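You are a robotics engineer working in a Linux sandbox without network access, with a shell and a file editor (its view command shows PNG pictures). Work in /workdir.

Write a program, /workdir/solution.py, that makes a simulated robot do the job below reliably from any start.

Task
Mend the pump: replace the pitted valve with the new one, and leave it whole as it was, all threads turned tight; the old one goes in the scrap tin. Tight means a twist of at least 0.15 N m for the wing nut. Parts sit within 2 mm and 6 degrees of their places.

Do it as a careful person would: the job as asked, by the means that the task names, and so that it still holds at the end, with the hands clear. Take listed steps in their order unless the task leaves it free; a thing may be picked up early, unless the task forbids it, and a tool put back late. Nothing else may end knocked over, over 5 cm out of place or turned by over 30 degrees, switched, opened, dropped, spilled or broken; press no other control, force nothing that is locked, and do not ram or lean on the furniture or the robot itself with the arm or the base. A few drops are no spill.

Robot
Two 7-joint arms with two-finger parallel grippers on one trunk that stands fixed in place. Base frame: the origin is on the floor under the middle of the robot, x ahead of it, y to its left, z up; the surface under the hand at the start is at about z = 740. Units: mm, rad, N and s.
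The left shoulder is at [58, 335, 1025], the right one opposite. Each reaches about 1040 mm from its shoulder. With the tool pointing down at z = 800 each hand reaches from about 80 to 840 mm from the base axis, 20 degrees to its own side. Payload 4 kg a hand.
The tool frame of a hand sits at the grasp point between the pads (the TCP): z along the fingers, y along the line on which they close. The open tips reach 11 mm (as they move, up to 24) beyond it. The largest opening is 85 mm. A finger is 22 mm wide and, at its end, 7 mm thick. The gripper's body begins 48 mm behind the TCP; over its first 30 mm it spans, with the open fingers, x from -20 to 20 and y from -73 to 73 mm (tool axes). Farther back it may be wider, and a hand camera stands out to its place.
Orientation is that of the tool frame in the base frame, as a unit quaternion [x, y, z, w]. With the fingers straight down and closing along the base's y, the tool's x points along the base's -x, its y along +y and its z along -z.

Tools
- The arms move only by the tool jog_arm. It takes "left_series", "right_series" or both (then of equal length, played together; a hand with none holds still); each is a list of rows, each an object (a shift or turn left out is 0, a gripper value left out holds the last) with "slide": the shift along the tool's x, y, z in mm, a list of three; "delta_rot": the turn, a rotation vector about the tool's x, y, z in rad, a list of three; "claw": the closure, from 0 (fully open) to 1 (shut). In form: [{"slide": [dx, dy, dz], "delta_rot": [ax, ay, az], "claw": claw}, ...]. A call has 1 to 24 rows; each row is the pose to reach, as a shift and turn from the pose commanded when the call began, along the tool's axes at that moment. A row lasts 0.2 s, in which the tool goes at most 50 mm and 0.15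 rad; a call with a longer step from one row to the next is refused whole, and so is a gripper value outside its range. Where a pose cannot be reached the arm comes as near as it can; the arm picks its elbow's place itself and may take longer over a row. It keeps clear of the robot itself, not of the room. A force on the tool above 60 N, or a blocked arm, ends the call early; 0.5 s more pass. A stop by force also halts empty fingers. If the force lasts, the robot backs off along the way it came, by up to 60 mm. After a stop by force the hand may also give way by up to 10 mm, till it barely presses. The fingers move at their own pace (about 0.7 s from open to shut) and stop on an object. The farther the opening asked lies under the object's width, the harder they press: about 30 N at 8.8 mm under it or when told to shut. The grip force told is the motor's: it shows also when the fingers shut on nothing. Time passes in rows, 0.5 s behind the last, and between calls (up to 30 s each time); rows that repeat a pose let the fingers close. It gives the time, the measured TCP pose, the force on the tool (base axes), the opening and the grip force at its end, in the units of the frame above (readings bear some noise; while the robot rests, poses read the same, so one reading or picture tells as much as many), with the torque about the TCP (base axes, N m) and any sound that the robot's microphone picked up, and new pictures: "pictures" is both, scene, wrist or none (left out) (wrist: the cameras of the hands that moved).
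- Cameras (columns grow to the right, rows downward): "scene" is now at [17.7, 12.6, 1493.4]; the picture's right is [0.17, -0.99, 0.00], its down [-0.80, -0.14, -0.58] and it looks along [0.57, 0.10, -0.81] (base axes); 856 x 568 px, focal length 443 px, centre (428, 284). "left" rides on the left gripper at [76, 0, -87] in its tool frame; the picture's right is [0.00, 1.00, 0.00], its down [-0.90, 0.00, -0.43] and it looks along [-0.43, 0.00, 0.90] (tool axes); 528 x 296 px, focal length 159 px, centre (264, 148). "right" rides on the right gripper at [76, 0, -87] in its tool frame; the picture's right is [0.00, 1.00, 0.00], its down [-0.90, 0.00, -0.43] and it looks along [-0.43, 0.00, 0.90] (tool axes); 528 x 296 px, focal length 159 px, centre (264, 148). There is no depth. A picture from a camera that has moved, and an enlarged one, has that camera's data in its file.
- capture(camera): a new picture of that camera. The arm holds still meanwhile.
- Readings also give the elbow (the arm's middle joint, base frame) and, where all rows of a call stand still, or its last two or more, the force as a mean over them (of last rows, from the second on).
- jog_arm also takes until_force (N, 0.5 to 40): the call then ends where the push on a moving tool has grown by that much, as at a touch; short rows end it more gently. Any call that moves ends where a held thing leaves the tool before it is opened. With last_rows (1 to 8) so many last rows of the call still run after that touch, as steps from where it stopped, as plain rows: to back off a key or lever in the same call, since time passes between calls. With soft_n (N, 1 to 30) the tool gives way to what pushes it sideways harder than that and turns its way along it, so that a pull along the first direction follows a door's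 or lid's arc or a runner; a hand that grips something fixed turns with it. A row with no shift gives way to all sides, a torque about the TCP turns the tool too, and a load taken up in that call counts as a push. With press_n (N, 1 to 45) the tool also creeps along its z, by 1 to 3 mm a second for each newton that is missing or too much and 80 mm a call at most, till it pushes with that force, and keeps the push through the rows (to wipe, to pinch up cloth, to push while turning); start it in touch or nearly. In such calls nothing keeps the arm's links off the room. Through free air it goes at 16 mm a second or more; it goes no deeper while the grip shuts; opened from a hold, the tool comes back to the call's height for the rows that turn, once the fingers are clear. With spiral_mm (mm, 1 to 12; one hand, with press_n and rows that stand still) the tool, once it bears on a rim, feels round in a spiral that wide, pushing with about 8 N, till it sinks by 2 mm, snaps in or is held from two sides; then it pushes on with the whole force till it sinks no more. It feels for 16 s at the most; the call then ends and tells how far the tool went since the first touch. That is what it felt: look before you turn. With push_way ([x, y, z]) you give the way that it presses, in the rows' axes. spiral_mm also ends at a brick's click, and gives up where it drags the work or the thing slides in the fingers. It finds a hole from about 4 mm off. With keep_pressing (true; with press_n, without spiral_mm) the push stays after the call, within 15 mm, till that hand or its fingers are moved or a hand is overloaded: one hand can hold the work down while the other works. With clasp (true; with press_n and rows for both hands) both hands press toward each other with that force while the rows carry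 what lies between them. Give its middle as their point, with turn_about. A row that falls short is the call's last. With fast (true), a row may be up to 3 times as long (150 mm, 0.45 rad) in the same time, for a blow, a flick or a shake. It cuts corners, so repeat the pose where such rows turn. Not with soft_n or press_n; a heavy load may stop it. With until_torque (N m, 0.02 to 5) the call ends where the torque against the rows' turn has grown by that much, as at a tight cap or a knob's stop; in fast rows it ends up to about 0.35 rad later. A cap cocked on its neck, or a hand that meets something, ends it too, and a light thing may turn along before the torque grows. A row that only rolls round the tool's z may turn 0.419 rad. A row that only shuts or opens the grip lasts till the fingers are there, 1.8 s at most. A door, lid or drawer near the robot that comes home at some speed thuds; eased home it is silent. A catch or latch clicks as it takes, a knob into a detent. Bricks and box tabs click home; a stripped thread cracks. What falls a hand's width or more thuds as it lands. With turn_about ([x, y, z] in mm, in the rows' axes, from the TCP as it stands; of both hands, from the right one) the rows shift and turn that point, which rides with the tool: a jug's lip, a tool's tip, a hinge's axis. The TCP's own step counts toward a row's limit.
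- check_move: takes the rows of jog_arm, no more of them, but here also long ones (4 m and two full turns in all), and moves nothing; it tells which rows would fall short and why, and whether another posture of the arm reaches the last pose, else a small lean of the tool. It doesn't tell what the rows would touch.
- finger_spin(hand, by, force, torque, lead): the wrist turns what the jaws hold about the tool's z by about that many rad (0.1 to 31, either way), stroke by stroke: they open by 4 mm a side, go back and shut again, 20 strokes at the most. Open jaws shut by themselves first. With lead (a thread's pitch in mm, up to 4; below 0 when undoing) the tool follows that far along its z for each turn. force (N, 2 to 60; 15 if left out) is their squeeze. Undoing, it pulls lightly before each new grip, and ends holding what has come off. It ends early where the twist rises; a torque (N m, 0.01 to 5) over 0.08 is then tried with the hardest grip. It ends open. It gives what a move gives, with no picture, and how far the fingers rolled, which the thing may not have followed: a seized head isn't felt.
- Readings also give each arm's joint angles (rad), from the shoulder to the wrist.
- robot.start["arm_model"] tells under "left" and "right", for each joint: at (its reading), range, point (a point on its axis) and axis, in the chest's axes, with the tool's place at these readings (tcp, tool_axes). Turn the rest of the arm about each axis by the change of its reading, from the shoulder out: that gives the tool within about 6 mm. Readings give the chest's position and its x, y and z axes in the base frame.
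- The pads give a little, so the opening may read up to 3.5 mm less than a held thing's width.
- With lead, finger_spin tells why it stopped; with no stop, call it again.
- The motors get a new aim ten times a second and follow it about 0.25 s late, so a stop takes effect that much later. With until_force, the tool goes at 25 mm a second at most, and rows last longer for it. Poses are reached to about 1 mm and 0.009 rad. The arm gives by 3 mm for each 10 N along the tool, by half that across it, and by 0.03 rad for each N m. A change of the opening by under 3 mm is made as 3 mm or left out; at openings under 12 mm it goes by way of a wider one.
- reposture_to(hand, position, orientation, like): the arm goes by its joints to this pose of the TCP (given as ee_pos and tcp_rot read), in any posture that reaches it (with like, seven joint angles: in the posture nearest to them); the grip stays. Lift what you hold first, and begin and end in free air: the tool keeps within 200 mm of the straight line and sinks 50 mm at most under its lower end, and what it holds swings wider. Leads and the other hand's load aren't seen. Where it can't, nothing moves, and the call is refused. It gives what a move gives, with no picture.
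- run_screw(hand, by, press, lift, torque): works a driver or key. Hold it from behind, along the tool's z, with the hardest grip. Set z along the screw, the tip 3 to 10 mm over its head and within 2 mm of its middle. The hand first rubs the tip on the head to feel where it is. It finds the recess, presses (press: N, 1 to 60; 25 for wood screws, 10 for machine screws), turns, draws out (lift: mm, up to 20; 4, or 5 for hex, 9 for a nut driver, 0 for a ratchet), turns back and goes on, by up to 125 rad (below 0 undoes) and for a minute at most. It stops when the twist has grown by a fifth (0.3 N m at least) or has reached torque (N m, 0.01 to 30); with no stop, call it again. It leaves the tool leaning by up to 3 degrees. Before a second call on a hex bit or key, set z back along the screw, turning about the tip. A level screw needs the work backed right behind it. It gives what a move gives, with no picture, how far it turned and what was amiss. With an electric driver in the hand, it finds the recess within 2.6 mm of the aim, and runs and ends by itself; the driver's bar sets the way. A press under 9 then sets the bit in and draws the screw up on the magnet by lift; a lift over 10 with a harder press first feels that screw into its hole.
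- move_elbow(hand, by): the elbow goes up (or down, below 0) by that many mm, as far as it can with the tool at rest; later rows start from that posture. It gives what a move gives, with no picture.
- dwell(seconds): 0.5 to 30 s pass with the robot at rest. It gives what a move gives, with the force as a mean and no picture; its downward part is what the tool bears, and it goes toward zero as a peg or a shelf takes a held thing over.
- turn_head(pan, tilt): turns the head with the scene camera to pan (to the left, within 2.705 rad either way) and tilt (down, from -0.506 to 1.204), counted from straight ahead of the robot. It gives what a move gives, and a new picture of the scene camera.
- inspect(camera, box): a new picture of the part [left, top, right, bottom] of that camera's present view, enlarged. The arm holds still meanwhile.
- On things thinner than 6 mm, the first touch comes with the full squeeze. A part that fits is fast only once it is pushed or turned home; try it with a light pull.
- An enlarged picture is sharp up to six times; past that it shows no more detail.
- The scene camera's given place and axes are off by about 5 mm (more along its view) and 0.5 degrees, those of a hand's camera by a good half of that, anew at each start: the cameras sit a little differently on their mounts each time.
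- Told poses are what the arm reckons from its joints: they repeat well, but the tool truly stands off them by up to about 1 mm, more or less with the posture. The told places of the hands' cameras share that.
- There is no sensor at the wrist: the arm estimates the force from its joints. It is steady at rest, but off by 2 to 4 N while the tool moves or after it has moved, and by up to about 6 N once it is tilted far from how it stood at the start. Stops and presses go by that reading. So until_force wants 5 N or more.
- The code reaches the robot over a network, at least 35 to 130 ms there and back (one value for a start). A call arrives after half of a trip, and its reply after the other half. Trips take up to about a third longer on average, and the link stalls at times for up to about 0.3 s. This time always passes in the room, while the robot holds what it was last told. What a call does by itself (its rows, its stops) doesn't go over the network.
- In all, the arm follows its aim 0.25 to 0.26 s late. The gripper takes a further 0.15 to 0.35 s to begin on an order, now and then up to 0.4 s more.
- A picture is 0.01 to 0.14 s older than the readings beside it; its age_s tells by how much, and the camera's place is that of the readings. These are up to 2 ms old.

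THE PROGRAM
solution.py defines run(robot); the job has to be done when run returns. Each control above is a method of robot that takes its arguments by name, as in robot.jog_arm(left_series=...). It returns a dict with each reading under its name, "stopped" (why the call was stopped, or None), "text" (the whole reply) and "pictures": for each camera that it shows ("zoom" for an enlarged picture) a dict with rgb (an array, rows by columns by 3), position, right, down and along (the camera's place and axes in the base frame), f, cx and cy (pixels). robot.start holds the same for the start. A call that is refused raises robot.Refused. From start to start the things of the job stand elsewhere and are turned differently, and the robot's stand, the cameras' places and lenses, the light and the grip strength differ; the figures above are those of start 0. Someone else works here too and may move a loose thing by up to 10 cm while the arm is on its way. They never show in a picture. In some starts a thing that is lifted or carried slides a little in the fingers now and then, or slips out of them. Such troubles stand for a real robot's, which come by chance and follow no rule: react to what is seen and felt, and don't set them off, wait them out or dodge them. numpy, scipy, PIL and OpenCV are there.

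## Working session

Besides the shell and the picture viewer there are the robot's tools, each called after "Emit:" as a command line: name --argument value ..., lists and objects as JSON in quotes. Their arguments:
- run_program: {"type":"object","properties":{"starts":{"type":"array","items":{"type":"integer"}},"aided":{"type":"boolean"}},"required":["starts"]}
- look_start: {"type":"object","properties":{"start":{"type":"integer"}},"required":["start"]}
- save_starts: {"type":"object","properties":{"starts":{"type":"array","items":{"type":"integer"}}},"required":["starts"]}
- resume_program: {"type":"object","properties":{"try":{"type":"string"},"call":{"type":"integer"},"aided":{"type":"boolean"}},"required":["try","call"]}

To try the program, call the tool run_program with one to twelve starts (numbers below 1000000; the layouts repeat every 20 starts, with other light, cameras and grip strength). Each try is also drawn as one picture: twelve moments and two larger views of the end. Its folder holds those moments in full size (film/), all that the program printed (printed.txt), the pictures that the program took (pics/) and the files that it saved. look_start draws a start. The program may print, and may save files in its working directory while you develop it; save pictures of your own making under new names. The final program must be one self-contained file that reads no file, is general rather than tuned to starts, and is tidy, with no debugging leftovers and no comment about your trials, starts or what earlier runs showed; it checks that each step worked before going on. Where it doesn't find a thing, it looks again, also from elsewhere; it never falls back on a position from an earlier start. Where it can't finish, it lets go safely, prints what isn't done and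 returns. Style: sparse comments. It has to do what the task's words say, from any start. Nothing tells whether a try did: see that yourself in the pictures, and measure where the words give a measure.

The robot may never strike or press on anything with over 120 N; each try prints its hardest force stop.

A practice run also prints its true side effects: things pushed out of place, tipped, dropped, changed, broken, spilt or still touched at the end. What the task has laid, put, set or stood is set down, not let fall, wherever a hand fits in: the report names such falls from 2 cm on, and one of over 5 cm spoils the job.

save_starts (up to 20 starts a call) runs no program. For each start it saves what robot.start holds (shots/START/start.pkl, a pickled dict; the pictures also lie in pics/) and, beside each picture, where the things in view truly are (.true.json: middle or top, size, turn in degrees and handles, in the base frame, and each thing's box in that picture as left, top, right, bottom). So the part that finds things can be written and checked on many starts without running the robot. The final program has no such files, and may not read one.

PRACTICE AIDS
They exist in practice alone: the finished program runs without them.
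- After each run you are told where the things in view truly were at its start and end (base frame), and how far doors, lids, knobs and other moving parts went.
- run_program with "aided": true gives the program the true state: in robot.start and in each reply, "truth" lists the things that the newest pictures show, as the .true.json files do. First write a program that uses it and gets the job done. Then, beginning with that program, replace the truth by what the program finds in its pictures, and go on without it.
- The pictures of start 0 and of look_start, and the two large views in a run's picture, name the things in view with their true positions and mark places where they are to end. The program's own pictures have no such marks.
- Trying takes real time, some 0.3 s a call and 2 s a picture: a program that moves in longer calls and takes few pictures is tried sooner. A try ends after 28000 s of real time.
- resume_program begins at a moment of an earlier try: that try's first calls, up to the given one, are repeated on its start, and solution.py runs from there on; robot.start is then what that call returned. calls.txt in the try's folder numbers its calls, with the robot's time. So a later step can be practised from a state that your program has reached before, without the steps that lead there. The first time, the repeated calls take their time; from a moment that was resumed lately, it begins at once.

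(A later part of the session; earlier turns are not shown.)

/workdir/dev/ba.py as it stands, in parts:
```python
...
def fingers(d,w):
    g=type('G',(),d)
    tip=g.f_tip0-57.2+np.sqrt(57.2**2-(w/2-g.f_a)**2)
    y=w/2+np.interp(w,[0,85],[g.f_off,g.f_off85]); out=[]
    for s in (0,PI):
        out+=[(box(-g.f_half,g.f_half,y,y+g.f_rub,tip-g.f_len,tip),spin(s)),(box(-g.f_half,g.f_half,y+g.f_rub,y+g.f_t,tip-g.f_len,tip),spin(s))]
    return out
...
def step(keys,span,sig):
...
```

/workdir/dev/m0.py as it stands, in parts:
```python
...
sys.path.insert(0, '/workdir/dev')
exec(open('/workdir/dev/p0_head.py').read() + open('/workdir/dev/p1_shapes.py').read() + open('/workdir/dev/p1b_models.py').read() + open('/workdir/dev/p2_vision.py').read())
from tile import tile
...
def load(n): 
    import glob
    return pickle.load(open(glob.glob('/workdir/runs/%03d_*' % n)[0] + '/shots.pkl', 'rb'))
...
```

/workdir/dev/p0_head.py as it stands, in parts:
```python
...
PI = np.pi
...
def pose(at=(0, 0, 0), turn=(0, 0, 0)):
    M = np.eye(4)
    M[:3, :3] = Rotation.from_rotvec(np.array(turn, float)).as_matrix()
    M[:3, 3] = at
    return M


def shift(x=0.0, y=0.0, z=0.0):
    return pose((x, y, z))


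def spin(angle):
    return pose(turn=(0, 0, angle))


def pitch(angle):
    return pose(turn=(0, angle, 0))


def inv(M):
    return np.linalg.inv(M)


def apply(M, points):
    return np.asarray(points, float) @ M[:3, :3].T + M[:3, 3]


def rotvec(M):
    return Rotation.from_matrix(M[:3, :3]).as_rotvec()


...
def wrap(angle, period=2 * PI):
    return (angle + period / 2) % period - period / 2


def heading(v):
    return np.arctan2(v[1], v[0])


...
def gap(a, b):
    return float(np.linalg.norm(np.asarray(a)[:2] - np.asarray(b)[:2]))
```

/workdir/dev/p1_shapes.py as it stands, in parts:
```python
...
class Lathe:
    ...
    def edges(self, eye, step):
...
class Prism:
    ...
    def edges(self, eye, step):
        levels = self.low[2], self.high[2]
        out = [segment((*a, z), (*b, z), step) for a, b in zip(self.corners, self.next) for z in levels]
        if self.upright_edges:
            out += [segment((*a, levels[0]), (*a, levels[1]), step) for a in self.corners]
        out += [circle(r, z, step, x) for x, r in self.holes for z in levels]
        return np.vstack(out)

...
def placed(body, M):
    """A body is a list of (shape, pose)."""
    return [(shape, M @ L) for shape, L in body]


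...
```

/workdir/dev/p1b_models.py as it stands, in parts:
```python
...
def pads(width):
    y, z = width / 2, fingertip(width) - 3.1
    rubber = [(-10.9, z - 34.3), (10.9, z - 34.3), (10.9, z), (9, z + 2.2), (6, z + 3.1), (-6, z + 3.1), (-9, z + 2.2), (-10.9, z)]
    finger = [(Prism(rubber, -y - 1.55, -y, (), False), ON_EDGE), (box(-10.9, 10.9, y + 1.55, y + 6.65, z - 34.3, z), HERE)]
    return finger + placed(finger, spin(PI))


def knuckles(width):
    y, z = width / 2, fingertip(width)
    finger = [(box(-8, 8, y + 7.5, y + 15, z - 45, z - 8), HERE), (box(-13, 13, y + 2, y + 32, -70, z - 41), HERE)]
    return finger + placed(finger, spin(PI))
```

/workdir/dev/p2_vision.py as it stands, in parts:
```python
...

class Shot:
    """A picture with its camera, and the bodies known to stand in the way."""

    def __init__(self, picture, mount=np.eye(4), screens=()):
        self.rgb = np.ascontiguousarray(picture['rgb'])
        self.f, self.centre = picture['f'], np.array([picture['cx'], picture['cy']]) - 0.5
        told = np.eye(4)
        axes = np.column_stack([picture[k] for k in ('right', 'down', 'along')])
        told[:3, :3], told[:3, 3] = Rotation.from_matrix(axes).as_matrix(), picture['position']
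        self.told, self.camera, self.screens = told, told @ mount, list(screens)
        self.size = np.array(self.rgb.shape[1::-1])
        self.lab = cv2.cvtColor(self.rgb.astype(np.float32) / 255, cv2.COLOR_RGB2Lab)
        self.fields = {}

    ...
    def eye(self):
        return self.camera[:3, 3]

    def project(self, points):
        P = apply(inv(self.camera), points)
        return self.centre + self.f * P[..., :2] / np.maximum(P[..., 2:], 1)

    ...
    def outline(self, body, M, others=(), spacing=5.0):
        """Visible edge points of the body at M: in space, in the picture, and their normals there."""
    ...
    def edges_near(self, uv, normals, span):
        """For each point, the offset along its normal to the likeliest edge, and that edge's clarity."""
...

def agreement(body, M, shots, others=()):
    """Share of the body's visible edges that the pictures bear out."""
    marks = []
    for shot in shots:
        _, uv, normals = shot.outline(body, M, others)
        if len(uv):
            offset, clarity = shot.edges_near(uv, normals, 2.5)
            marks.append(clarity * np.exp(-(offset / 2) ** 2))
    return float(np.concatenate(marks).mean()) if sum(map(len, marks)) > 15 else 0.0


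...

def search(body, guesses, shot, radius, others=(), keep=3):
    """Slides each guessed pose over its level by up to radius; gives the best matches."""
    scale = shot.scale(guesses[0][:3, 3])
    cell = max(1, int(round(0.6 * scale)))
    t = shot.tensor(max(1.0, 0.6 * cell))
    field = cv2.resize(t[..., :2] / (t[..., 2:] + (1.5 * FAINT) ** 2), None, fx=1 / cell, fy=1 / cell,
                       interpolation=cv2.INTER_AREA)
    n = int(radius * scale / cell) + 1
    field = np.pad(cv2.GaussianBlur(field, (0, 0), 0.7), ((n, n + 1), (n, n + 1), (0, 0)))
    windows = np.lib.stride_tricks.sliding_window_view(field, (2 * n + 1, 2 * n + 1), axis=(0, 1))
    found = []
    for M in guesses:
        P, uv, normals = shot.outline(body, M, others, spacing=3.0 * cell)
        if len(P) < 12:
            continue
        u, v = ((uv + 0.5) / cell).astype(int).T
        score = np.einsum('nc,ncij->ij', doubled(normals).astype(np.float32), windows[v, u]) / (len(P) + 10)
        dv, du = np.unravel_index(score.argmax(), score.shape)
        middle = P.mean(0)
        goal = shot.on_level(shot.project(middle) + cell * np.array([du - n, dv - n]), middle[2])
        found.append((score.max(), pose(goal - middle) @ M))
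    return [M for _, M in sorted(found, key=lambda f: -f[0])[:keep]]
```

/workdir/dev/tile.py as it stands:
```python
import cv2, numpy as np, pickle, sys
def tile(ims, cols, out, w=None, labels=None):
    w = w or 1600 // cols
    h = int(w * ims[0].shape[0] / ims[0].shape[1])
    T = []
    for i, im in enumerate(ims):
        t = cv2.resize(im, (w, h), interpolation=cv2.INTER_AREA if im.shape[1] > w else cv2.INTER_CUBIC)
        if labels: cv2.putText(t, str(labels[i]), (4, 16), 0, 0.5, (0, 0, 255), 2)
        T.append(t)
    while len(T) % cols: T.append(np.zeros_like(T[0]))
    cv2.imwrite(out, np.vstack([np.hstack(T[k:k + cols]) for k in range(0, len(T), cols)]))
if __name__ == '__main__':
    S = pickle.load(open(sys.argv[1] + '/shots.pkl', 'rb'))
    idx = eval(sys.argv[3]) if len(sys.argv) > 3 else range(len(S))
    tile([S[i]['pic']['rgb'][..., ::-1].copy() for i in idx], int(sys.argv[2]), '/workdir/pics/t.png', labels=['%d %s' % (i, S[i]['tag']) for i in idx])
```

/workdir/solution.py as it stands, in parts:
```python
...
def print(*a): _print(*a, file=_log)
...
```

```bash
cd /workdir
cat > dev/p3_hand.py <<'E'
# ---------------------------------------------------------------- the arms

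class Trouble(Exception):
    """A step did not work out."""


def tool(at, yaw, lean=0.0):
    """Fingers down, turned by yaw; a lean above 0 lifts the camera and tips the wrist toward the yaw's heading."""
    return pose(at) @ spin(yaw) @ pitch(PI + lean)


def row(step, width=None):
    out = {'slide': step[:3, 3].tolist(), 'delta_rot': rotvec(step).tolist()}
    return out if width is None else {**out, 'claw': 1 - width / 85}


def zoom(robot, name, camera, lens, points):
    """Enlarges the part of the camera's view that holds these points."""
    P = apply(inv(camera), points)
    size = np.array(lens['rgb'].shape[1::-1])
    uv = size / 2 + lens['f'] * P[:, :2] / np.maximum(P[:, 2:], 10)
    low, high = uv.min(0), uv.max(0)
    half = size / 2 * np.clip(((high - low) / size).max(), 1 / 6, 1)
    middle = np.clip((low + high) / 2, half, size - half)
    return robot.inspect(camera=name, box=[int(round(v)) for v in (*(middle - half), *(middle + half))])


class Hand:
    def __init__(self, robot, side):
        self.robot, self.side, self.sign = robot, side, 1 if side == 'left' else -1
        self.shoulder = np.array(robot.start['chest position']) + (58, 335 * self.sign, 0)
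        self.read(robot.start)
        self.aim = self.at
        self.lens = robot.start['pictures'][side]
        self.mount = inv(self.at) @ camera_of(self.lens)
        self.calibrated = False
        self.part = self.hold = None

    def read(self, reply):
        def value(name):
            return reply[f'{self.side}_{name}']
        self.at = pose(value('ee_pos'), Rotation.from_quat(value('tcp_rot')).as_rotvec())
        self.width, self.force, self.twist = value('gripper_width'), np.array(value('force')), value('moment')[2]
        self.stopped = reply['stopped']

    @property
    def place(self):
        return self.aim[:3, 3].copy()

    @property
    def yaw(self):
        return self.wound(heading(self.aim[:3, 1]) - PI / 2)

    @property
    def lean(self):
        return np.arctan2(self.aim[2, 0], -self.aim[2, 2])

    def wound(self, yaw):
        """The same heading, counted within the wrist's range."""
        return 2.65 * self.sign + wrap(yaw - 2.65 * self.sign)

    def can_turn_to(self, yaw):
        return -0.2 <= yaw * self.sign <= 5.4

    def stretch(self, T):
        """Spare reach at this tool pose."""
        return 730 - np.linalg.norm(apply(T, (0, 0, -309.5)) - self.shoulder)

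    def play(self, rows, touching=False, **options):
        """Runs the rows. Their base, the commanded pose, is never told, so it is tracked here."""
        self.read(self.robot.jog_arm(**{self.side + '_series': rows}, **options))
        last = rows[-1]
        self.aim = self.aim @ pose(last.get('slide', (0, 0, 0)), last.get('delta_rot', (0, 0, 0)))
        off = inv(self.aim) @ self.at
        if self.stopped or (not touching and np.linalg.norm(off[:3, 3]) > 3):
            self.aim = self.at
        elif not touching:
            trust = min(0.2 + np.linalg.norm(last.get('slide', 0)) / 400, 0.7)
            self.aim = self.aim @ pose(trust * off[:3, 3], 0.25 * rotvec(off))
        return not self.stopped

    def go(self, at=None, yaw=None, lean=None, width=None, step=40, **options):
        start = np.array([*self.place, self.yaw, self.lean])
        end = np.array([*(start[:3] if at is None else at), start[3] if yaw is None else yaw,
                        start[4] if lean is None else lean])
        n = int(max(np.linalg.norm((end - start)[:3]) / step, np.hypot(*(end - start)[3:]) / 0.13)) + 1
        path = [tool(s[:3], *s[3:]) for s in np.linspace(start, end, n + 1)[1:]]
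        return all(self.play([row(inv(self.aim) @ T, width) for T in path[k:k + 22]], **options)
                   for k in range(0, n, 22))

    def move(self, at=None, yaw=None, lean=None, width=None):
        """A move through free air."""
        if not self.go(at, yaw, lean, width) or (at is not None and np.linalg.norm(self.at[:3, 3] - at) > 8):
            raise Trouble(f'the {self.side} arm did not get through')

    def grip(self, width):
        self.play([{'claw': 1 - width / 85}], touching=True)

    def look(self, points):
        reply = zoom(self.robot, self.side, self.at @ self.mount, self.lens, points)
        self.read(reply)
        screens = pads(self.width) + knuckles(self.width)
        return Shot(reply['pictures']['zoom'], self.at @ self.mount, placed(screens, self.at))

    def calibrate(self):
        """Finds how the camera sits on its mount, from the open fingers."""
        body, others = pads(self.width), knuckles(self.width)
        shot = self.look(apply(self.at, [(11, y * (self.width / 2 + 14), z) for y in (-1, 1) for z in (-20, 20)]))
        shot.screens = []
        fits = []
        for M in search(body, [self.at @ shift(z=z) for z in (-5, 0, 5)], shot, 10, placed(others, self.at)):
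            M = refine(body, M, shot, shot.camera, (5, 5, 5, 0.005, 0.005, 0.005), placed(others, M), (10, 7, 5, 3, 2, 2))
            fits.append((agreement(body, M, shot, placed(others, M)), M))
        score, M = max(fits, key=lambda fit: fit[0])
        if score > 0.55:
            self.mount, self.calibrated = inv(M) @ shot.camera, True
        return score


E
python3 - <<'E'
s=open('/workdir/dev/p2_vision.py').read()
a=s.index("    def __init__(self, picture, mount"); b=s.index("        self.size = np.array(self.rgb")
s=s[:a]+'''    def __init__(self, picture, camera, screens=()):
        self.rgb = np.ascontiguousarray(picture['rgb'])
        self.f, self.centre = picture['f'], np.array([picture['cx'], picture['cy']]) - 0.5
        self.camera, self.screens = camera, list(screens)
'''+s[b:]
s=s.replace('''class Shot:''','''def camera_of(picture):
    axes = np.column_stack([picture[k] for k in ('right', 'down', 'along')])
    return pose(picture['position'], Rotation.from_matrix(axes).as_rotvec())


class Shot:''')
a=s.index("def agreement("); b=s.index("def search(")
s=s[:a]+'''def agreement(body, M, shot, others=()):
    """Share of the body's visible edges that the picture bears out."""
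    _, uv, normals = shot.outline(body, M, others)
    if len(uv) < 15:
        return 0.0
    offset, clarity = shot.edges_near(uv, normals, 2.5)
    return float((clarity * np.exp(-(offset / 2) ** 2)).mean())


def refine(body, M, shot, frame, slack, others=(), spans=(8, 5, 3, 2)):
    """Draws the body onto the picture's edges. slack: its play along and about the frame's axes."""
    slack, x, back = np.maximum(np.array(slack, float), 1e-5), np.zeros(6), inv(frame)

    def moved(x):
        return frame @ pose(x[:3], x[3:]) @ back

    for span in spans:
        P, uv, normals = shot.outline(body, moved(x) @ M, others)
        if len(P) < 8:
            break
        offset, clarity = shot.edges_near(uv, normals, span)
        P = apply(inv(moved(x)), P)
        J = np.column_stack([((shot.project(apply(moved(x + d), P)) - uv) * normals).sum(1) / d.sum()
                             for d in np.diag([1e-2] * 3 + [1e-4] * 3)])
        change = np.zeros(6)
        for _ in range(4):
            w = 0.2 * clarity ** 2 / (1 + ((J @ change - offset) / (0.4 * span)) ** 2)
            change = np.linalg.solve(J.T * w @ J + np.diag(slack ** -2), J.T * w @ offset - x / slack ** 2)
        x = x + change
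    return moved(x) @ M


'''+s[b:]
open('/workdir/dev/p2_vision.py','w').write(s)
E
cat > dev/dbg.py <<'E'
# ---- debugging aids (not part of the final program)
import pickle
np.set_printoptions(suppress=True, precision=2, linewidth=220)
_log = open('log.txt', 'w', buffering=1)
def log(*a): print(*a, file=_log)
SHOTS = []
def keep(tag, shot, **kw):
    SHOTS.append(dict(tag=tag, pic=dict(rgb=shot.rgb, f=shot.f, cx=shot.centre[0] + .5, cy=shot.centre[1] + .5), camera=shot.camera, **kw))
def dump(): pickle.dump(SHOTS, open('shots.pkl', 'wb'))


E
cat > dev/x1.py <<'E'
def run(robot):
    L, R = Hand(robot, 'left'), Hand(robot, 'right')
    for h in (L, R):
        h.move((380, 400 * h.sign, 1050), h.sign * 0.3)
        sc = h.calibrate()
        log(h.side, 'calib', sc, h.mount[:3, 3], h.at[:3, 3])
    lens = robot.start['pictures']['scene']
    r = zoom(robot, 'scene', camera_of(lens), lens, [(x, y, 755) for x in (300, 850) for y in (-400, 400)])
    truth = {t['name']: t for t in r['truth']}
    keep('scene', Shot(r['pictures']['zoom'], camera_of(r['pictures']['zoom'])), truth=r['truth'])
    P = np.array(truth['clamp bar']['centre']) - (0, 0, 109)
    r = zoom(robot, 'scene', camera_of(lens), lens, [P + (x, y, 0) for x in (-170, 170) for y in (-300, 300)])
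    keep('board', Shot(r['pictures']['zoom'], camera_of(r['pictures']['zoom'])), truth=r['truth'])
    r = robot.inspect(camera='left', box=[220, 80, 308, 200]); log('tall box', r['pictures']['zoom']['rgb'].shape, r['pictures']['zoom']['f'], list(r.keys()))
    def snap(h, tag, c, half):
        shot = h.look([np.array(c) + d for d in half * np.vstack([np.eye(3), -np.eye(3)])])
        t = robot.dwell(seconds=0.5)['truth']
        keep(tag, shot, truth=t, at=h.at, w=h.width)
        log(tag, h.at[:3, 3], [(x['name'], x['centre'], x['yaw'], x['tilt']) for x in t if x['name'] in ('new valve', 'scrap tin', 'clamp bar')])
    h = L if P[1] >= 0 else R
    h.move(P + (0, 0, 200), h.sign * PI / 2)
    h.move(P + (0, 0, 175), width=44)
    snap(h, 'pump', P + (0, 0, 110), 55)
    if h is R: R.move(P + (0, 0, 200)); R.move((380, -400, 1050), -0.3)
    else: L.move(P + (0, 0, 200))
    V = np.array(truth['new valve']['centre'], float)
    L.move((V[0], V[1], 950), 0.0, width=44)
    snap(L, 'valve high', V, 90)
    L.move((V[0], V[1], 850 if gap(V, P) > 120 else 930))
    snap(L, 'valve', V, 30)
    snap(L, 'valve wide', V, 80)
    L.move((V[0], V[1], 950)); L.move((380, 400, 1050), 0.3)
    T = np.array(truth['scrap tin']['centre'], float)
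    R.move((T[0] - 20, T[1], 950), 0.0, width=44)
    R.move((T[0] - 20, T[1], 900))
    snap(R, 'tin', T, 60)
    dump()
E
cat dev/p0_head.py dev/p1_shapes.py dev/p1b_models.py dev/p2_vision.py dev/p3_hand.py dev/dbg.py dev/x1.py > solution.py; python3 -c "import ast;ast.parse(open('solution.py').read())"
```

```text
(no output)
```

Emit:
run_program --starts '[6,7,16]' --aided true

```text
start 6: the program crashed; ended at 2 s after 2 calls; force stops 0; side effects: none; picture: runs/016_start6/film.png
truly, at the start (base frame, mm): new valve middle [619.0, 282.0, 754.0], turned 70.0 degrees; air vessel middle [515.0, 0.0, 838.0], turned -90.0 degrees; clamp bar middle [515.0, 0.0, 864.0], turned -90.0 degrees; wing nut middle [515.0, 40.0, 879.0], turned -90.0 degrees; wing nut middle [515.0, -40.0, 879.0], turned -90.0 degrees; pump tin top [580.0, -175.0, 759.0], turned -90.0 degrees; safety valve middle [455.0, 315.0, 769.0], turned -90.0 degrees; grease cup middle [375.0, 315.0, 758.0], turned -90.0 degrees; engine lamp middle [453.0, 385.0, 773.0], turned -90.0 degrees; grease cup middle [375.0, 385.0, 758.0], turned -90.0 degrees; scrap tin middle [580.0, -175.0, 766.0], turned -90.0 degrees; whistle middle [455.0, 450.0, 777.0], turned -90.0 degrees; engine lamp middle [373.0, 450.0, 773.0], turned -90.0 degrees; feed pump middle [545.0, 0.0, 817.0], turned -90.0 degrees; carrying block middle [570.0, 395.0, 752.0], turned -90.0 degrees
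truly, at the end (base frame, mm): new valve middle [619.0, 282.0, 754.0], turned 70.0 degrees; air vessel middle [515.0, 0.0, 838.0], turned -90.0 degrees; clamp bar middle [515.0, 0.0, 864.0], turned -90.0 degrees; wing nut middle [515.0, 40.0, 879.0], turned -90.0 degrees; wing nut middle [515.0, -40.0, 879.0], turned -90.0 degrees; pump tin top [580.0, -175.0, 759.0], turned -90.0 degrees; engine lamp middle [373.0, 450.0, 773.0], turned -90.0 degrees; whistle middle [455.0, 450.0, 777.0], turned -90.0 degrees; grease cup middle [375.0, 385.0, 758.0], turned -90.0 degrees; engine lamp middle [453.0, 385.0, 773.0], turned -90.0 degrees; grease cup middle [375.0, 315.0, 758.0], turned -90.0 degrees; safety valve middle [455.0, 315.0, 769.0], turned -90.0 degrees; carrying block middle [570.0, 395.0, 752.0], turned -90.0 degrees; scrap tin middle [580.0, -175.0, 766.0], turned -90.0 degrees; feed pump middle [545.0, 0.0, 817.0], turned -90.0 degrees
Traceback (most recent call last):
  File "solution.py", line 490, in run
    sc = h.calibrate()
  File "solution.py", line 463, in calibrate
    shot = self.look(apply(self.at, [(11, y * (self.width / 2 + 14), z) for y in (-1, 1) for z in (-20, 20)]))
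  File "solution.py", line 456, in look
    self.read(reply)
    ~~~~~~~~~^^^^^^^
  File "solution.py", line 397, in read
    self.at = pose(value('ee_pos'), Rotation.from_quat(value('tcp_rot')).as_rotvec())
                   ~~~~~^^^^^^^^^^
  File "solution.py", line 396, in value
    return reply[f'{self.side}_{name}']
           ~~~~~^^^^^^^^^^^^^^^^^^^^^^^
KeyError: 'left_ee_pos'

start 7: the program crashed; ended at 3 s after 2 calls; force stops 0; side effects: none; picture: runs/016_start7/film.png
truly, at the start (base frame, mm): new valve middle [553.0, 71.0, 767.0], turned -105.0 degrees; air vessel middle [565.0, -100.0, 838.0], turned -90.0 degrees; clamp bar middle [565.0, -100.0, 864.0], turned -90.0 degrees; wing nut middle [565.0, -60.0, 879.0], turned -90.0 degrees; wing nut middle [565.0, -140.0, 879.0], turned -90.0 degrees; pump tin top [575.0, -239.0, 759.0], turned 7.0 degrees; safety valve middle [505.0, 215.0, 769.0], turned -90.0 degrees; grease cup middle [425.0, 215.0, 758.0], turned -90.0 degrees; engine lamp middle [503.0, 285.0, 773.0], turned -90.0 degrees; grease cup middle [425.0, 285.0, 758.0], turned -90.0 degrees; whistle middle [505.0, 350.0, 777.0], turned -90.0 degrees; feed pump middle [595.0, -100.0, 817.0], turned -90.0 degrees; engine lamp middle [423.0, 350.0, 773.0], turned -90.0 degrees; pump kit board middle [560.0, -100.0, 758.0], turned -90.0 degrees; scrap tin middle [575.0, -239.0, 766.0], turned 7.0 degrees; carrying block middle [620.0, 295.0, 752.0], turned -90.0 degrees
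truly, at the end (base frame, mm): new valve middle [553.0, 71.0, 767.0], turned -105.0 degrees; air vessel middle [565.0, -100.0, 838.0], turned -90.0 degrees; clamp bar middle [565.0, -100.0, 864.0], turned -90.0 degrees; wing nut middle [565.0, -60.0, 879.0], turned -90.0 degrees; wing nut middle [565.0, -140.0, 879.0], turned -90.0 degrees; pump tin top [575.0, -239.0, 759.0], turned 7.0 degrees; engine lamp middle [423.0, 350.0, 773.0], turned -90.0 degrees; whistle middle [505.0, 350.0, 777.0], turned -90.0 degrees; grease cup middle [425.0, 285.0, 758.0], turned -90.0 degrees; engine lamp middle [503.0, 285.0, 773.0], turned -90.0 degrees; grease cup middle [425.0, 215.0, 758.0], turned -90.0 degrees; safety valve middle [505.0, 215.0, 769.0], turned -90.0 degrees; carrying block middle [620.0, 295.0, 752.0], turned -90.0 degrees; scrap tin middle [575.0, -239.0, 766.0], turned 7.0 degrees; feed pump middle [595.0, -100.0, 817.0], turned -90.0 degrees
Traceback (most recent call last):
  File "solution.py", line 490, in run
    sc = h.calibrate()
  File "solution.py", line 463, in calibrate
    shot = self.look(apply(self.at, [(11, y * (self.width / 2 + 14), z) for y in (-1, 1) for z in (-20, 20)]))
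  File "solution.py", line 456, in look
    self.read(reply)
    ~~~~~~~~~^^^^^^^
  File "solution.py", line 397, in read
    self.at = pose(value('ee_pos'), Rotation.from_quat(value('tcp_rot')).as_rotvec())
                   ~~~~~^^^^^^^^^^
  File "solution.py", line 396, in value
    return reply[f'{self.side}_{name}']
           ~~~~~^^^^^^^^^^^^^^^^^^^^^^^
KeyError: 'left_ee_pos'

start 16: the program crashed; ended at 3 s after 2 calls; force stops 0; side effects: none; picture: runs/016_start16/film.png
truly, at the start (base frame, mm): new valve middle [587.0, 134.0, 767.0], turned -92.0 degrees; air vessel middle [465.0, -50.0, 838.0], turned -90.0 degrees; clamp bar middle [465.0, -50.0, 864.0], turned -90.0 degrees; wing nut middle [465.0, -10.0, 879.0], turned -90.0 degrees; wing nut middle [465.0, -90.0, 879.0], turned -90.0 degrees; pump tin top [530.0, -225.0, 759.0], turned -90.0 degrees; scrap tin middle [530.0, -225.0, 766.0], turned -90.0 degrees; feed pump middle [495.0, -50.0, 817.0], turned -90.0 degrees; safety valve middle [405.0, 265.0, 769.0], turned -90.0 degrees; grease cup middle [325.0, 265.0, 758.0], turned -90.0 degrees; pump kit board middle [460.0, -50.0, 758.0], turned -90.0 degrees; engine lamp middle [403.0, 335.0, 773.0], turned -90.0 degrees
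truly, at the end (base frame, mm): new valve middle [587.0, 134.0, 767.0], turned -92.0 degrees; air vessel middle [465.0, -50.0, 838.0], turned -90.0 degrees; clamp bar middle [465.0, -50.0, 864.0], turned -90.0 degrees; wing nut middle [465.0, -10.0, 879.0], turned -90.0 degrees; wing nut middle [465.0, -90.0, 879.0], turned -90.0 degrees; pump tin top [530.0, -225.0, 759.0], turned -90.0 degrees; whistle middle [405.0, 400.0, 777.0], turned -90.0 degrees; engine lamp middle [323.0, 400.0, 773.0], turned -90.0 degrees; engine lamp middle [403.0, 335.0, 773.0], turned -90.0 degrees; grease cup middle [325.0, 335.0, 758.0], turned -90.0 degrees; safety valve middle [405.0, 265.0, 769.0], turned -90.0 degrees; grease cup middle [325.0, 265.0, 758.0], turned -90.0 degrees; carrying block middle [520.0, 345.0, 752.0], turned -90.0 degrees; scrap tin middle [530.0, -225.0, 766.0], turned -90.0 degrees; feed pump middle [495.0, -50.0, 817.0], turned -90.0 degrees; pump kit board middle [460.0, -50.0, 758.0], turned -90.0 degrees
Traceback (most recent call last):
  File "solution.py", line 490, in run
    sc = h.calibrate()
  File "solution.py", line 463, in calibrate
    shot = self.look(apply(self.at, [(11, y * (self.width / 2 + 14), z) for y in (-1, 1) for z in (-20, 20)]))
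  File "solution.py", line 456, in look
    self.read(reply)
    ~~~~~~~~~^^^^^^^
  File "solution.py", line 397, in read
    self.at = pose(value('ee_pos'), Rotation.from_quat(value('tcp_rot')).as_rotvec())
                   ~~~~~^^^^^^^^^^
  File "solution.py", line 396, in value
    return reply[f'{self.side}_{name}']
           ~~~~~^^^^^^^^^^^^^^^^^^^^^^^
KeyError: 'left_ee_pos'
```

```bash
cd /workdir; ls runs; cat runs/01[6-8]*/log.txt | cut -c1-330
```

```text
002_start0
003_start1
005_start1
006_start1
007_start1
008_start1
009_start1
010_start1
011_start1
012_start1
013_start1
014_start1
015_start1
016_start16
016_start6
016_start7
```

```bash
cd /workdir; python3 - <<'E'
s=open('dev/p3_hand.py').read()
s=s.replace("""        reply = zoom(self.robot, self.side, self.at @ self.mount, self.lens, points)
        self.read(reply)
""","""        reply = zoom(self.robot, self.side, self.at @ self.mount, self.lens, points)
""")
open('dev/p3_hand.py','w').write(s)
E
cat dev/p0_head.py dev/p1_shapes.py dev/p1b_models.py dev/p2_vision.py dev/p3_hand.py dev/dbg.py dev/x1.py > solution.py
```

```text
(no output)
```

Emit:
run_program --starts '[6,7,16]' --aided true

```text
start 6: the program ran to its end; ended at 27 s after 26 calls; force stops 0; side effects: none; picture: runs/017_start6/film.png
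truly, at the start (base frame, mm): new valve middle [619.0, 282.0, 754.0], turned 70.0 degrees; air vessel middle [515.0, 0.0, 838.0], turned -90.0 degrees; clamp bar middle [515.0, 0.0, 864.0], turned -90.0 degrees; wing nut middle [515.0, 40.0, 879.0], turned -90.0 degrees; wing nut middle [515.0, -40.0, 879.0], turned -90.0 degrees; pump tin top [580.0, -175.0, 759.0], turned -90.0 degrees; safety valve middle [455.0, 315.0, 769.0], turned -90.0 degrees; grease cup middle [375.0, 315.0, 758.0], turned -90.0 degrees; engine lamp middle [453.0, 385.0, 773.0], turned -90.0 degrees; grease cup middle [375.0, 385.0, 758.0], turned -90.0 degrees; scrap tin middle [580.0, -175.0, 766.0], turned -90.0 degrees; whistle middle [455.0, 450.0, 777.0], turned -90.0 degrees; engine lamp middle [373.0, 450.0, 773.0], turned -90.0 degrees; feed pump middle [545.0, 0.0, 817.0], turned -90.0 degrees; carrying block middle [570.0, 395.0, 752.0], turned -90.0 degrees
truly, at the end (base frame, mm): new valve middle [619.0, 282.0, 754.0], turned 70.0 degrees; air vessel middle [515.0, 0.0, 838.0], turned -90.0 degrees; clamp bar middle [515.0, 0.0, 864.0], turned -90.0 degrees; wing nut middle [515.0, 40.0, 879.0], turned -90.0 degrees; wing nut middle [515.0, -40.0, 879.0], turned -90.0 degrees; pump tin top [580.0, -175.0, 759.0], turned -90.0 degrees; scrap tin middle [580.0, -175.0, 766.0], turned -90.0 degrees; feed pump middle [545.0, 0.0, 817.0], turned -90.0 degrees; pump kit board middle [510.0, 0.0, 758.0], turned -90.0 degrees; engine lamp middle [373.0, 450.0, 773.0], turned -90.0 degrees; whistle middle [455.0, 450.0, 777.0], turned -90.0 degrees; grease cup middle [375.0, 385.0, 758.0], turned -90.0 degrees; engine lamp middle [453.0, 385.0, 773.0], turned -90.0 degrees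; wooden tray middle [470.0, -420.0, 754.0], turned -90.0 degrees; grease cup middle [375.0, 315.0, 758.0], turned -90.0 degrees; safety valve middle [455.0, 315.0, 769.0], turned -90.0 degrees

start 7: the program ran to its end; ended at 34 s after 27 calls; force stops 0; side effects: none; picture: runs/017_start7/film.png
truly, at the start (base frame, mm): new valve middle [553.0, 71.0, 767.0], turned -105.0 degrees; air vessel middle [565.0, -100.0, 838.0], turned -90.0 degrees; clamp bar middle [565.0, -100.0, 864.0], turned -90.0 degrees; wing nut middle [565.0, -60.0, 879.0], turned -90.0 degrees; wing nut middle [565.0, -140.0, 879.0], turned -90.0 degrees; pump tin top [575.0, -239.0, 759.0], turned 7.0 degrees; safety valve middle [505.0, 215.0, 769.0], turned -90.0 degrees; grease cup middle [425.0, 215.0, 758.0], turned -90.0 degrees; engine lamp middle [503.0, 285.0, 773.0], turned -90.0 degrees; grease cup middle [425.0, 285.0, 758.0], turned -90.0 degrees; whistle middle [505.0, 350.0, 777.0], turned -90.0 degrees; feed pump middle [595.0, -100.0, 817.0], turned -90.0 degrees; engine lamp middle [423.0, 350.0, 773.0], turned -90.0 degrees; pump kit board middle [560.0, -100.0, 758.0], turned -90.0 degrees; scrap tin middle [575.0, -239.0, 766.0], turned 7.0 degrees; carrying block middle [620.0, 295.0, 752.0], turned -90.0 degrees
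truly, at the end (base frame, mm): new valve middle [553.0, 71.0, 767.0], turned -105.0 degrees; air vessel middle [565.0, -100.0, 838.0], turned -90.0 degrees; clamp bar middle [565.0, -100.0, 864.0], turned -90.0 degrees; wing nut middle [565.0, -60.0, 879.0], turned -90.0 degrees; wing nut middle [565.0, -140.0, 879.0], turned -90.0 degrees; pump tin top [575.0, -239.0, 759.0], turned 7.0 degrees; scrap tin middle [575.0, -239.0, 766.0], turned 7.0 degrees; feed pump middle [595.0, -100.0, 817.0], turned -90.0 degrees; pump kit board middle [560.0, -100.0, 758.0], turned -90.0 degrees; engine lamp middle [423.0, 350.0, 773.0], turned -90.0 degrees; whistle middle [505.0, 350.0, 777.0], turned -90.0 degrees; grease cup middle [425.0, 285.0, 758.0], turned -90.0 degrees; wooden tray middle [520.0, -520.0, 754.0], turned -90.0 degrees; engine lamp middle [503.0, 285.0, 773.0], turned -90.0 degrees; grease cup middle [425.0, 215.0, 758.0], turned -90.0 degrees; safety valve middle [505.0, 215.0, 769.0], turned -90.0 degrees

start 16: the program ran to its end; ended at 34 s after 27 calls; force stops 0; side effects: none; picture: runs/017_start16/film.png
truly, at the start (base frame, mm): new valve middle [587.0, 134.0, 767.0], turned -92.0 degrees; air vessel middle [465.0, -50.0, 838.0], turned -90.0 degrees; clamp bar middle [465.0, -50.0, 864.0], turned -90.0 degrees; wing nut middle [465.0, -10.0, 879.0], turned -90.0 degrees; wing nut middle [465.0, -90.0, 879.0], turned -90.0 degrees; pump tin top [530.0, -225.0, 759.0], turned -90.0 degrees; scrap tin middle [530.0, -225.0, 766.0], turned -90.0 degrees; feed pump middle [495.0, -50.0, 817.0], turned -90.0 degrees; safety valve middle [405.0, 265.0, 769.0], turned -90.0 degrees; grease cup middle [325.0,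 265.0, 758.0], turned -90.0 degrees; pump kit board middle [460.0, -50.0, 758.0], turned -90.0 degrees; engine lamp middle [403.0, 335.0, 773.0], turned -90.0 degrees
truly, at the end (base frame, mm): new valve middle [587.0, 134.0, 767.0], turned -92.0 degrees; air vessel middle [465.0, -50.0, 838.0], turned -90.0 degrees; clamp bar middle [465.0, -50.0, 864.0], turned -90.0 degrees; wing nut middle [465.0, -10.0, 879.0], turned -90.0 degrees; wing nut middle [465.0, -90.0, 879.0], turned -90.0 degrees; pump tin top [530.0, -225.0, 759.0], turned -90.0 degrees; scrap tin middle [530.0, -225.0, 766.0], turned -90.0 degrees; feed pump middle [495.0, -50.0, 817.0], turned -90.0 degrees; pump kit board middle [460.0, -50.0, 758.0], turned -90.0 degrees; whistle middle [405.0, 400.0, 777.0], turned -90.0 degrees; engine lamp middle [323.0, 400.0, 773.0], turned -90.0 degrees; engine lamp middle [403.0, 335.0, 773.0], turned -90.0 degrees; grease cup middle [325.0, 335.0, 758.0], turned -90.0 degrees; wooden tray middle [420.0, -470.0, 754.0], turned -90.0 degrees; safety valve middle [405.0, 265.0, 769.0], turned -90.0 degrees; duster middle [673.0, -460.0, 753.0], its own corners [[563.0, -358.0, 745.0], [573.0, -572.0, 741.0], [780.0, -588.0, 741.0], [784.0, -335.0, 741.0]], 37% lying open
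```

```bash
cd /workdir; cat runs/017*/log.txt | cut -c1-330
```

```text
left calib 0.8811360993605244 [ 75.99  -1.08 -82.24] [ 380.6  399.9 1049.6]
right calib 0.8648524002665774 [ 74.54  -1.15 -82.39] [ 379.2 -401.1 1049.8]
tall box (296, 528, 3) 392.8 ['stopped', 'text', '2.47 times; it has an f, cx and cy of its own', 'truth', 'pictures']
pump [464.4 -49.  930.2] [('new valve', [587.0, 134.0, 767.0], -92.0, 111), ('clamp bar', [465.0, -50.0, 864.0], -90.0, 0), ('scrap tin', [530.0, -225.0, 766.0], -90.0, 0)]
valve high [587.7 135.7 951.8] [('new valve', [587.0, 134.0, 767.0], -92.0, 111), ('clamp bar', [465.0, -50.0, 864.0], -90.0, 0)]
valve [587.  133.4 849.7] [('new valve', [587.0, 134.0, 767.0], -92.0, 111), ('clamp bar', [465.0, -50.0, 864.0], -90.0, 0)]
valve wide [587.  133.4 849.7] [('new valve', [587.0, 134.0, 767.0], -92.0, 111), ('clamp bar', [465.0, -50.0, 864.0], -90.0, 0)]
tin [ 509.9 -224.4  900. ] [('new valve', [587.0, 134.0, 767.0], -92.0, 111), ('clamp bar', [465.0, -50.0, 864.0], -90.0, 0), ('scrap tin', [530.0, -225.0, 766.0], -90.0, 0)]
left calib 0.8853805784456931 [ 74.47  -0.54 -89.  ] [ 379.1  400.4 1049.2]
right calib 0.8378931967631279 [ 75.31  -1.42 -87.99] [ 380.4 -399.4 1050.2]
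tall box (296, 528, 3) 392.8 ['stopped', 'text', '2.47 times; it has an f, cx and cy of its own', 'truth', 'pictures']
pump [515.3   0.5 930.2] [('new valve', [619.0, 282.0, 754.0], 70.0, 120), ('clamp bar', [515.0, 0.0, 864.0], -90.0, 0), ('scrap tin', [580.0, -175.0, 766.0], -90.0, 0)]
valve high [618.9 282.3 950.3] [('new valve', [619.0, 282.0, 754.0], 70.0, 120), ('clamp bar', [515.0, 0.0, 864.0], -90.0, 0)]
valve [619.5 281.2 850.2] [('new valve', [619.0, 282.0, 754.0], 70.0, 120), ('clamp bar', [515.0, 0.0, 864.0], -90.0, 0)]
valve wide [619.5 281.2 850.2] [('new valve', [619.0, 282.0, 754.0], 70.0, 120), ('clamp bar', [515.0, 0.0, 864.0], -90.0, 0)]
tin [ 560.2 -175.5  901. ] [('new valve', [619.0, 282.0, 754.0], 70.0, 120), ('clamp bar', [515.0, 0.0, 864.0], -90.0, 0), ('scrap tin', [580.0, -175.0, 766.0], -90.0, 0)]
left calib 0.8811840686253731 [ 75.99  -0.31 -84.78] [ 379.8  400.3 1049.9]
right calib 0.8355217768321297 [ 79.21   1.41 -92.94] [ 379.7 -400.5 1050. ]
tall box (296, 528, 3) 392.8 ['stopped', 'text', '2.47 times; it has an f, cx and cy of its own', 'truth', 'pictures']
pump [ 564.8 -100.8  930.2] [('new valve', [553.0, 71.0, 767.0], -105.0, 111), ('clamp bar', [565.0, -100.0, 864.0], -90.0, 0), ('scrap tin', [575.0, -239.0, 766.0], 7.0, 0)]
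valve high [553.8  71.4 951. ] [('new valve', [553.0, 71.0, 767.0], -105.0, 111), ('clamp bar', [565.0, -100.0, 864.0], -90.0, 0)]
valve [552.7  69.9 848.8] [('new valve', [553.0, 71.0, 767.0], -105.0, 111), ('clamp bar', [565.0, -100.0, 864.0], -90.0, 0), ('scrap tin', [575.0, -239.0, 766.0], 7.0, 0)]
valve wide [552.7  69.9 848.8] [('new valve', [553.0, 71.0, 767.0], -105.0, 111), ('clamp bar', [565.0, -100.0, 864.0], -90.0, 0), ('scrap tin', [575.0, -239.0, 766.0], 7.0, 0)]
tin [ 555.1 -238.2  899.7] [('new valve', [553.0, 71.0, 767.0], -105.0, 111), ('clamp bar', [565.0, -100.0, 864.0], -90.0, 0), ('scrap tin', [575.0, -239.0, 766.0], 7.0, 0)]
```

```bash
cd /workdir; cat > /tmp/v.py <<'E'
import pickle,sys,cv2
sys.path.insert(0,'/workdir/dev')
from tile import tile
ims=[];lab=[]
for tag in sys.argv[2].split(','):
    for d in sys.argv[3:]:
        for s in pickle.load(open(d+'/shots.pkl','rb')):
            if s['tag']==tag: ims.append(s['pic']['rgb'][...,::-1].copy()); lab.append(d.split('start')[-1]+' '+tag)
tile(ims,int(sys.argv[1]),'/workdir/pics/t.png',labels=lab,w=1800//int(sys.argv[1]))
E
python3 /tmp/v.py 3 "board,valve,valve wide,tin,pump" runs/017_*
```

```text
(no output)
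```

View /workdir/pics/t.png

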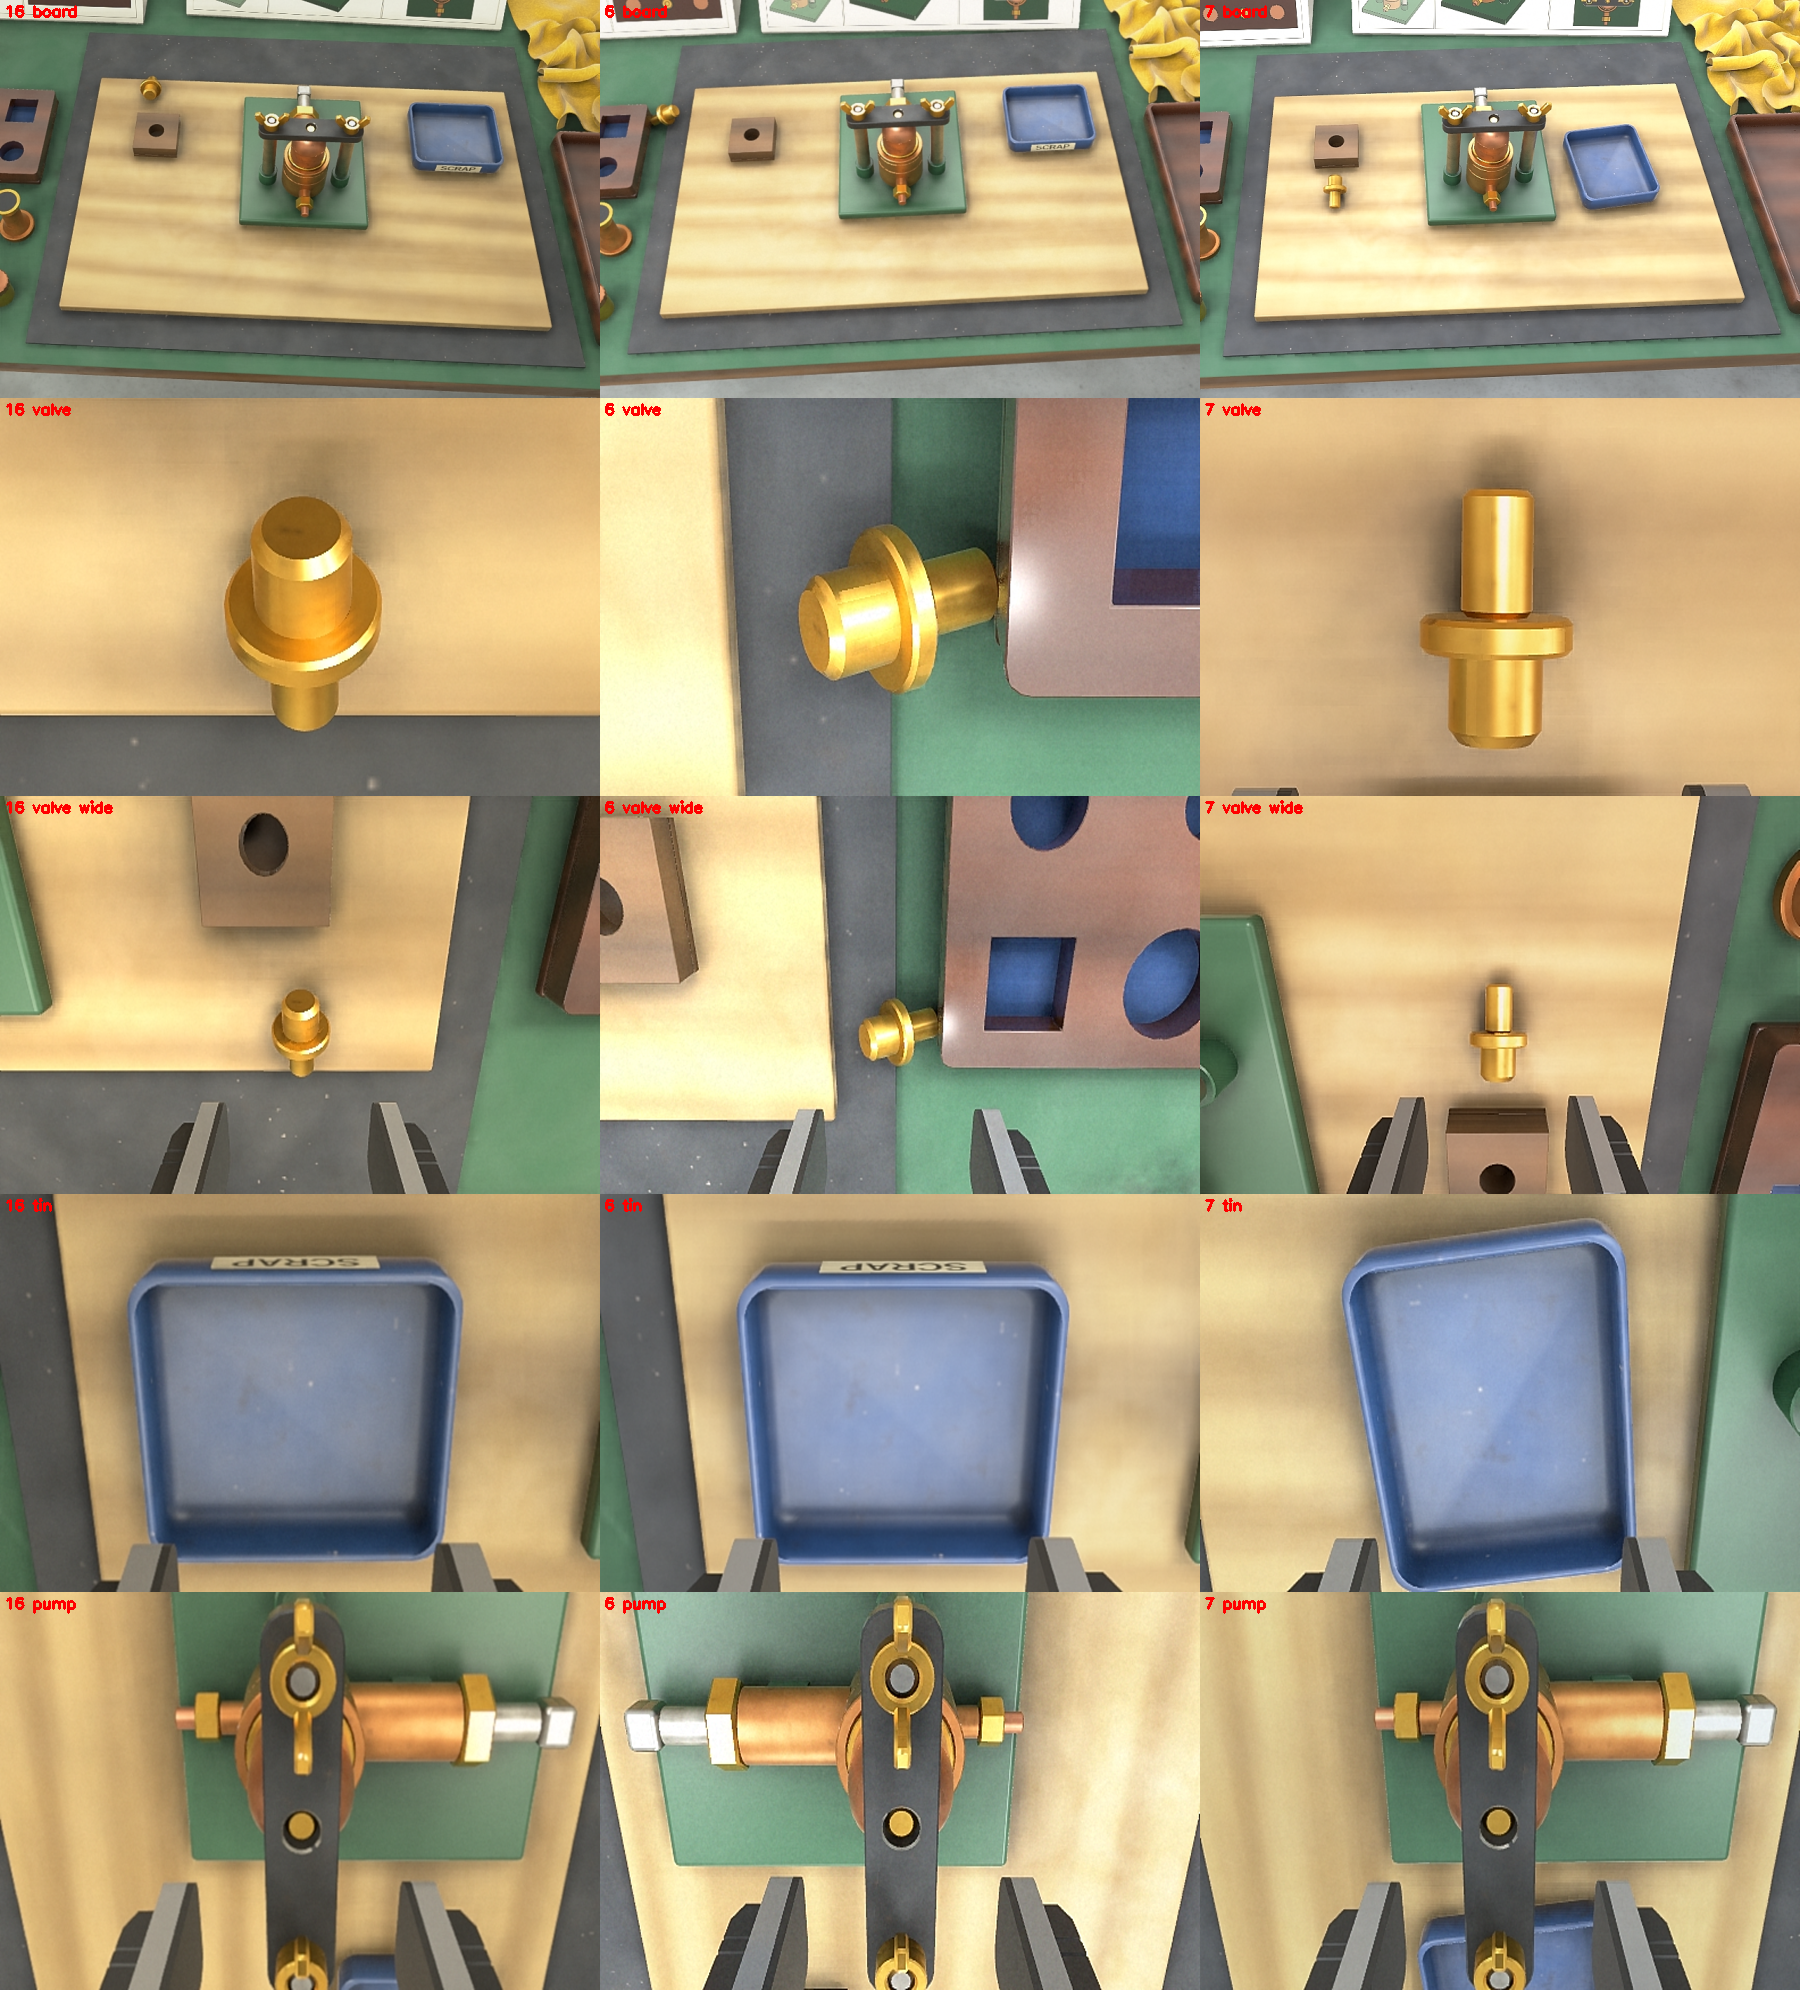

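```bash
cd /workdir; cp /tmp/v.py dev/v.py
```

```text
(no output)
```

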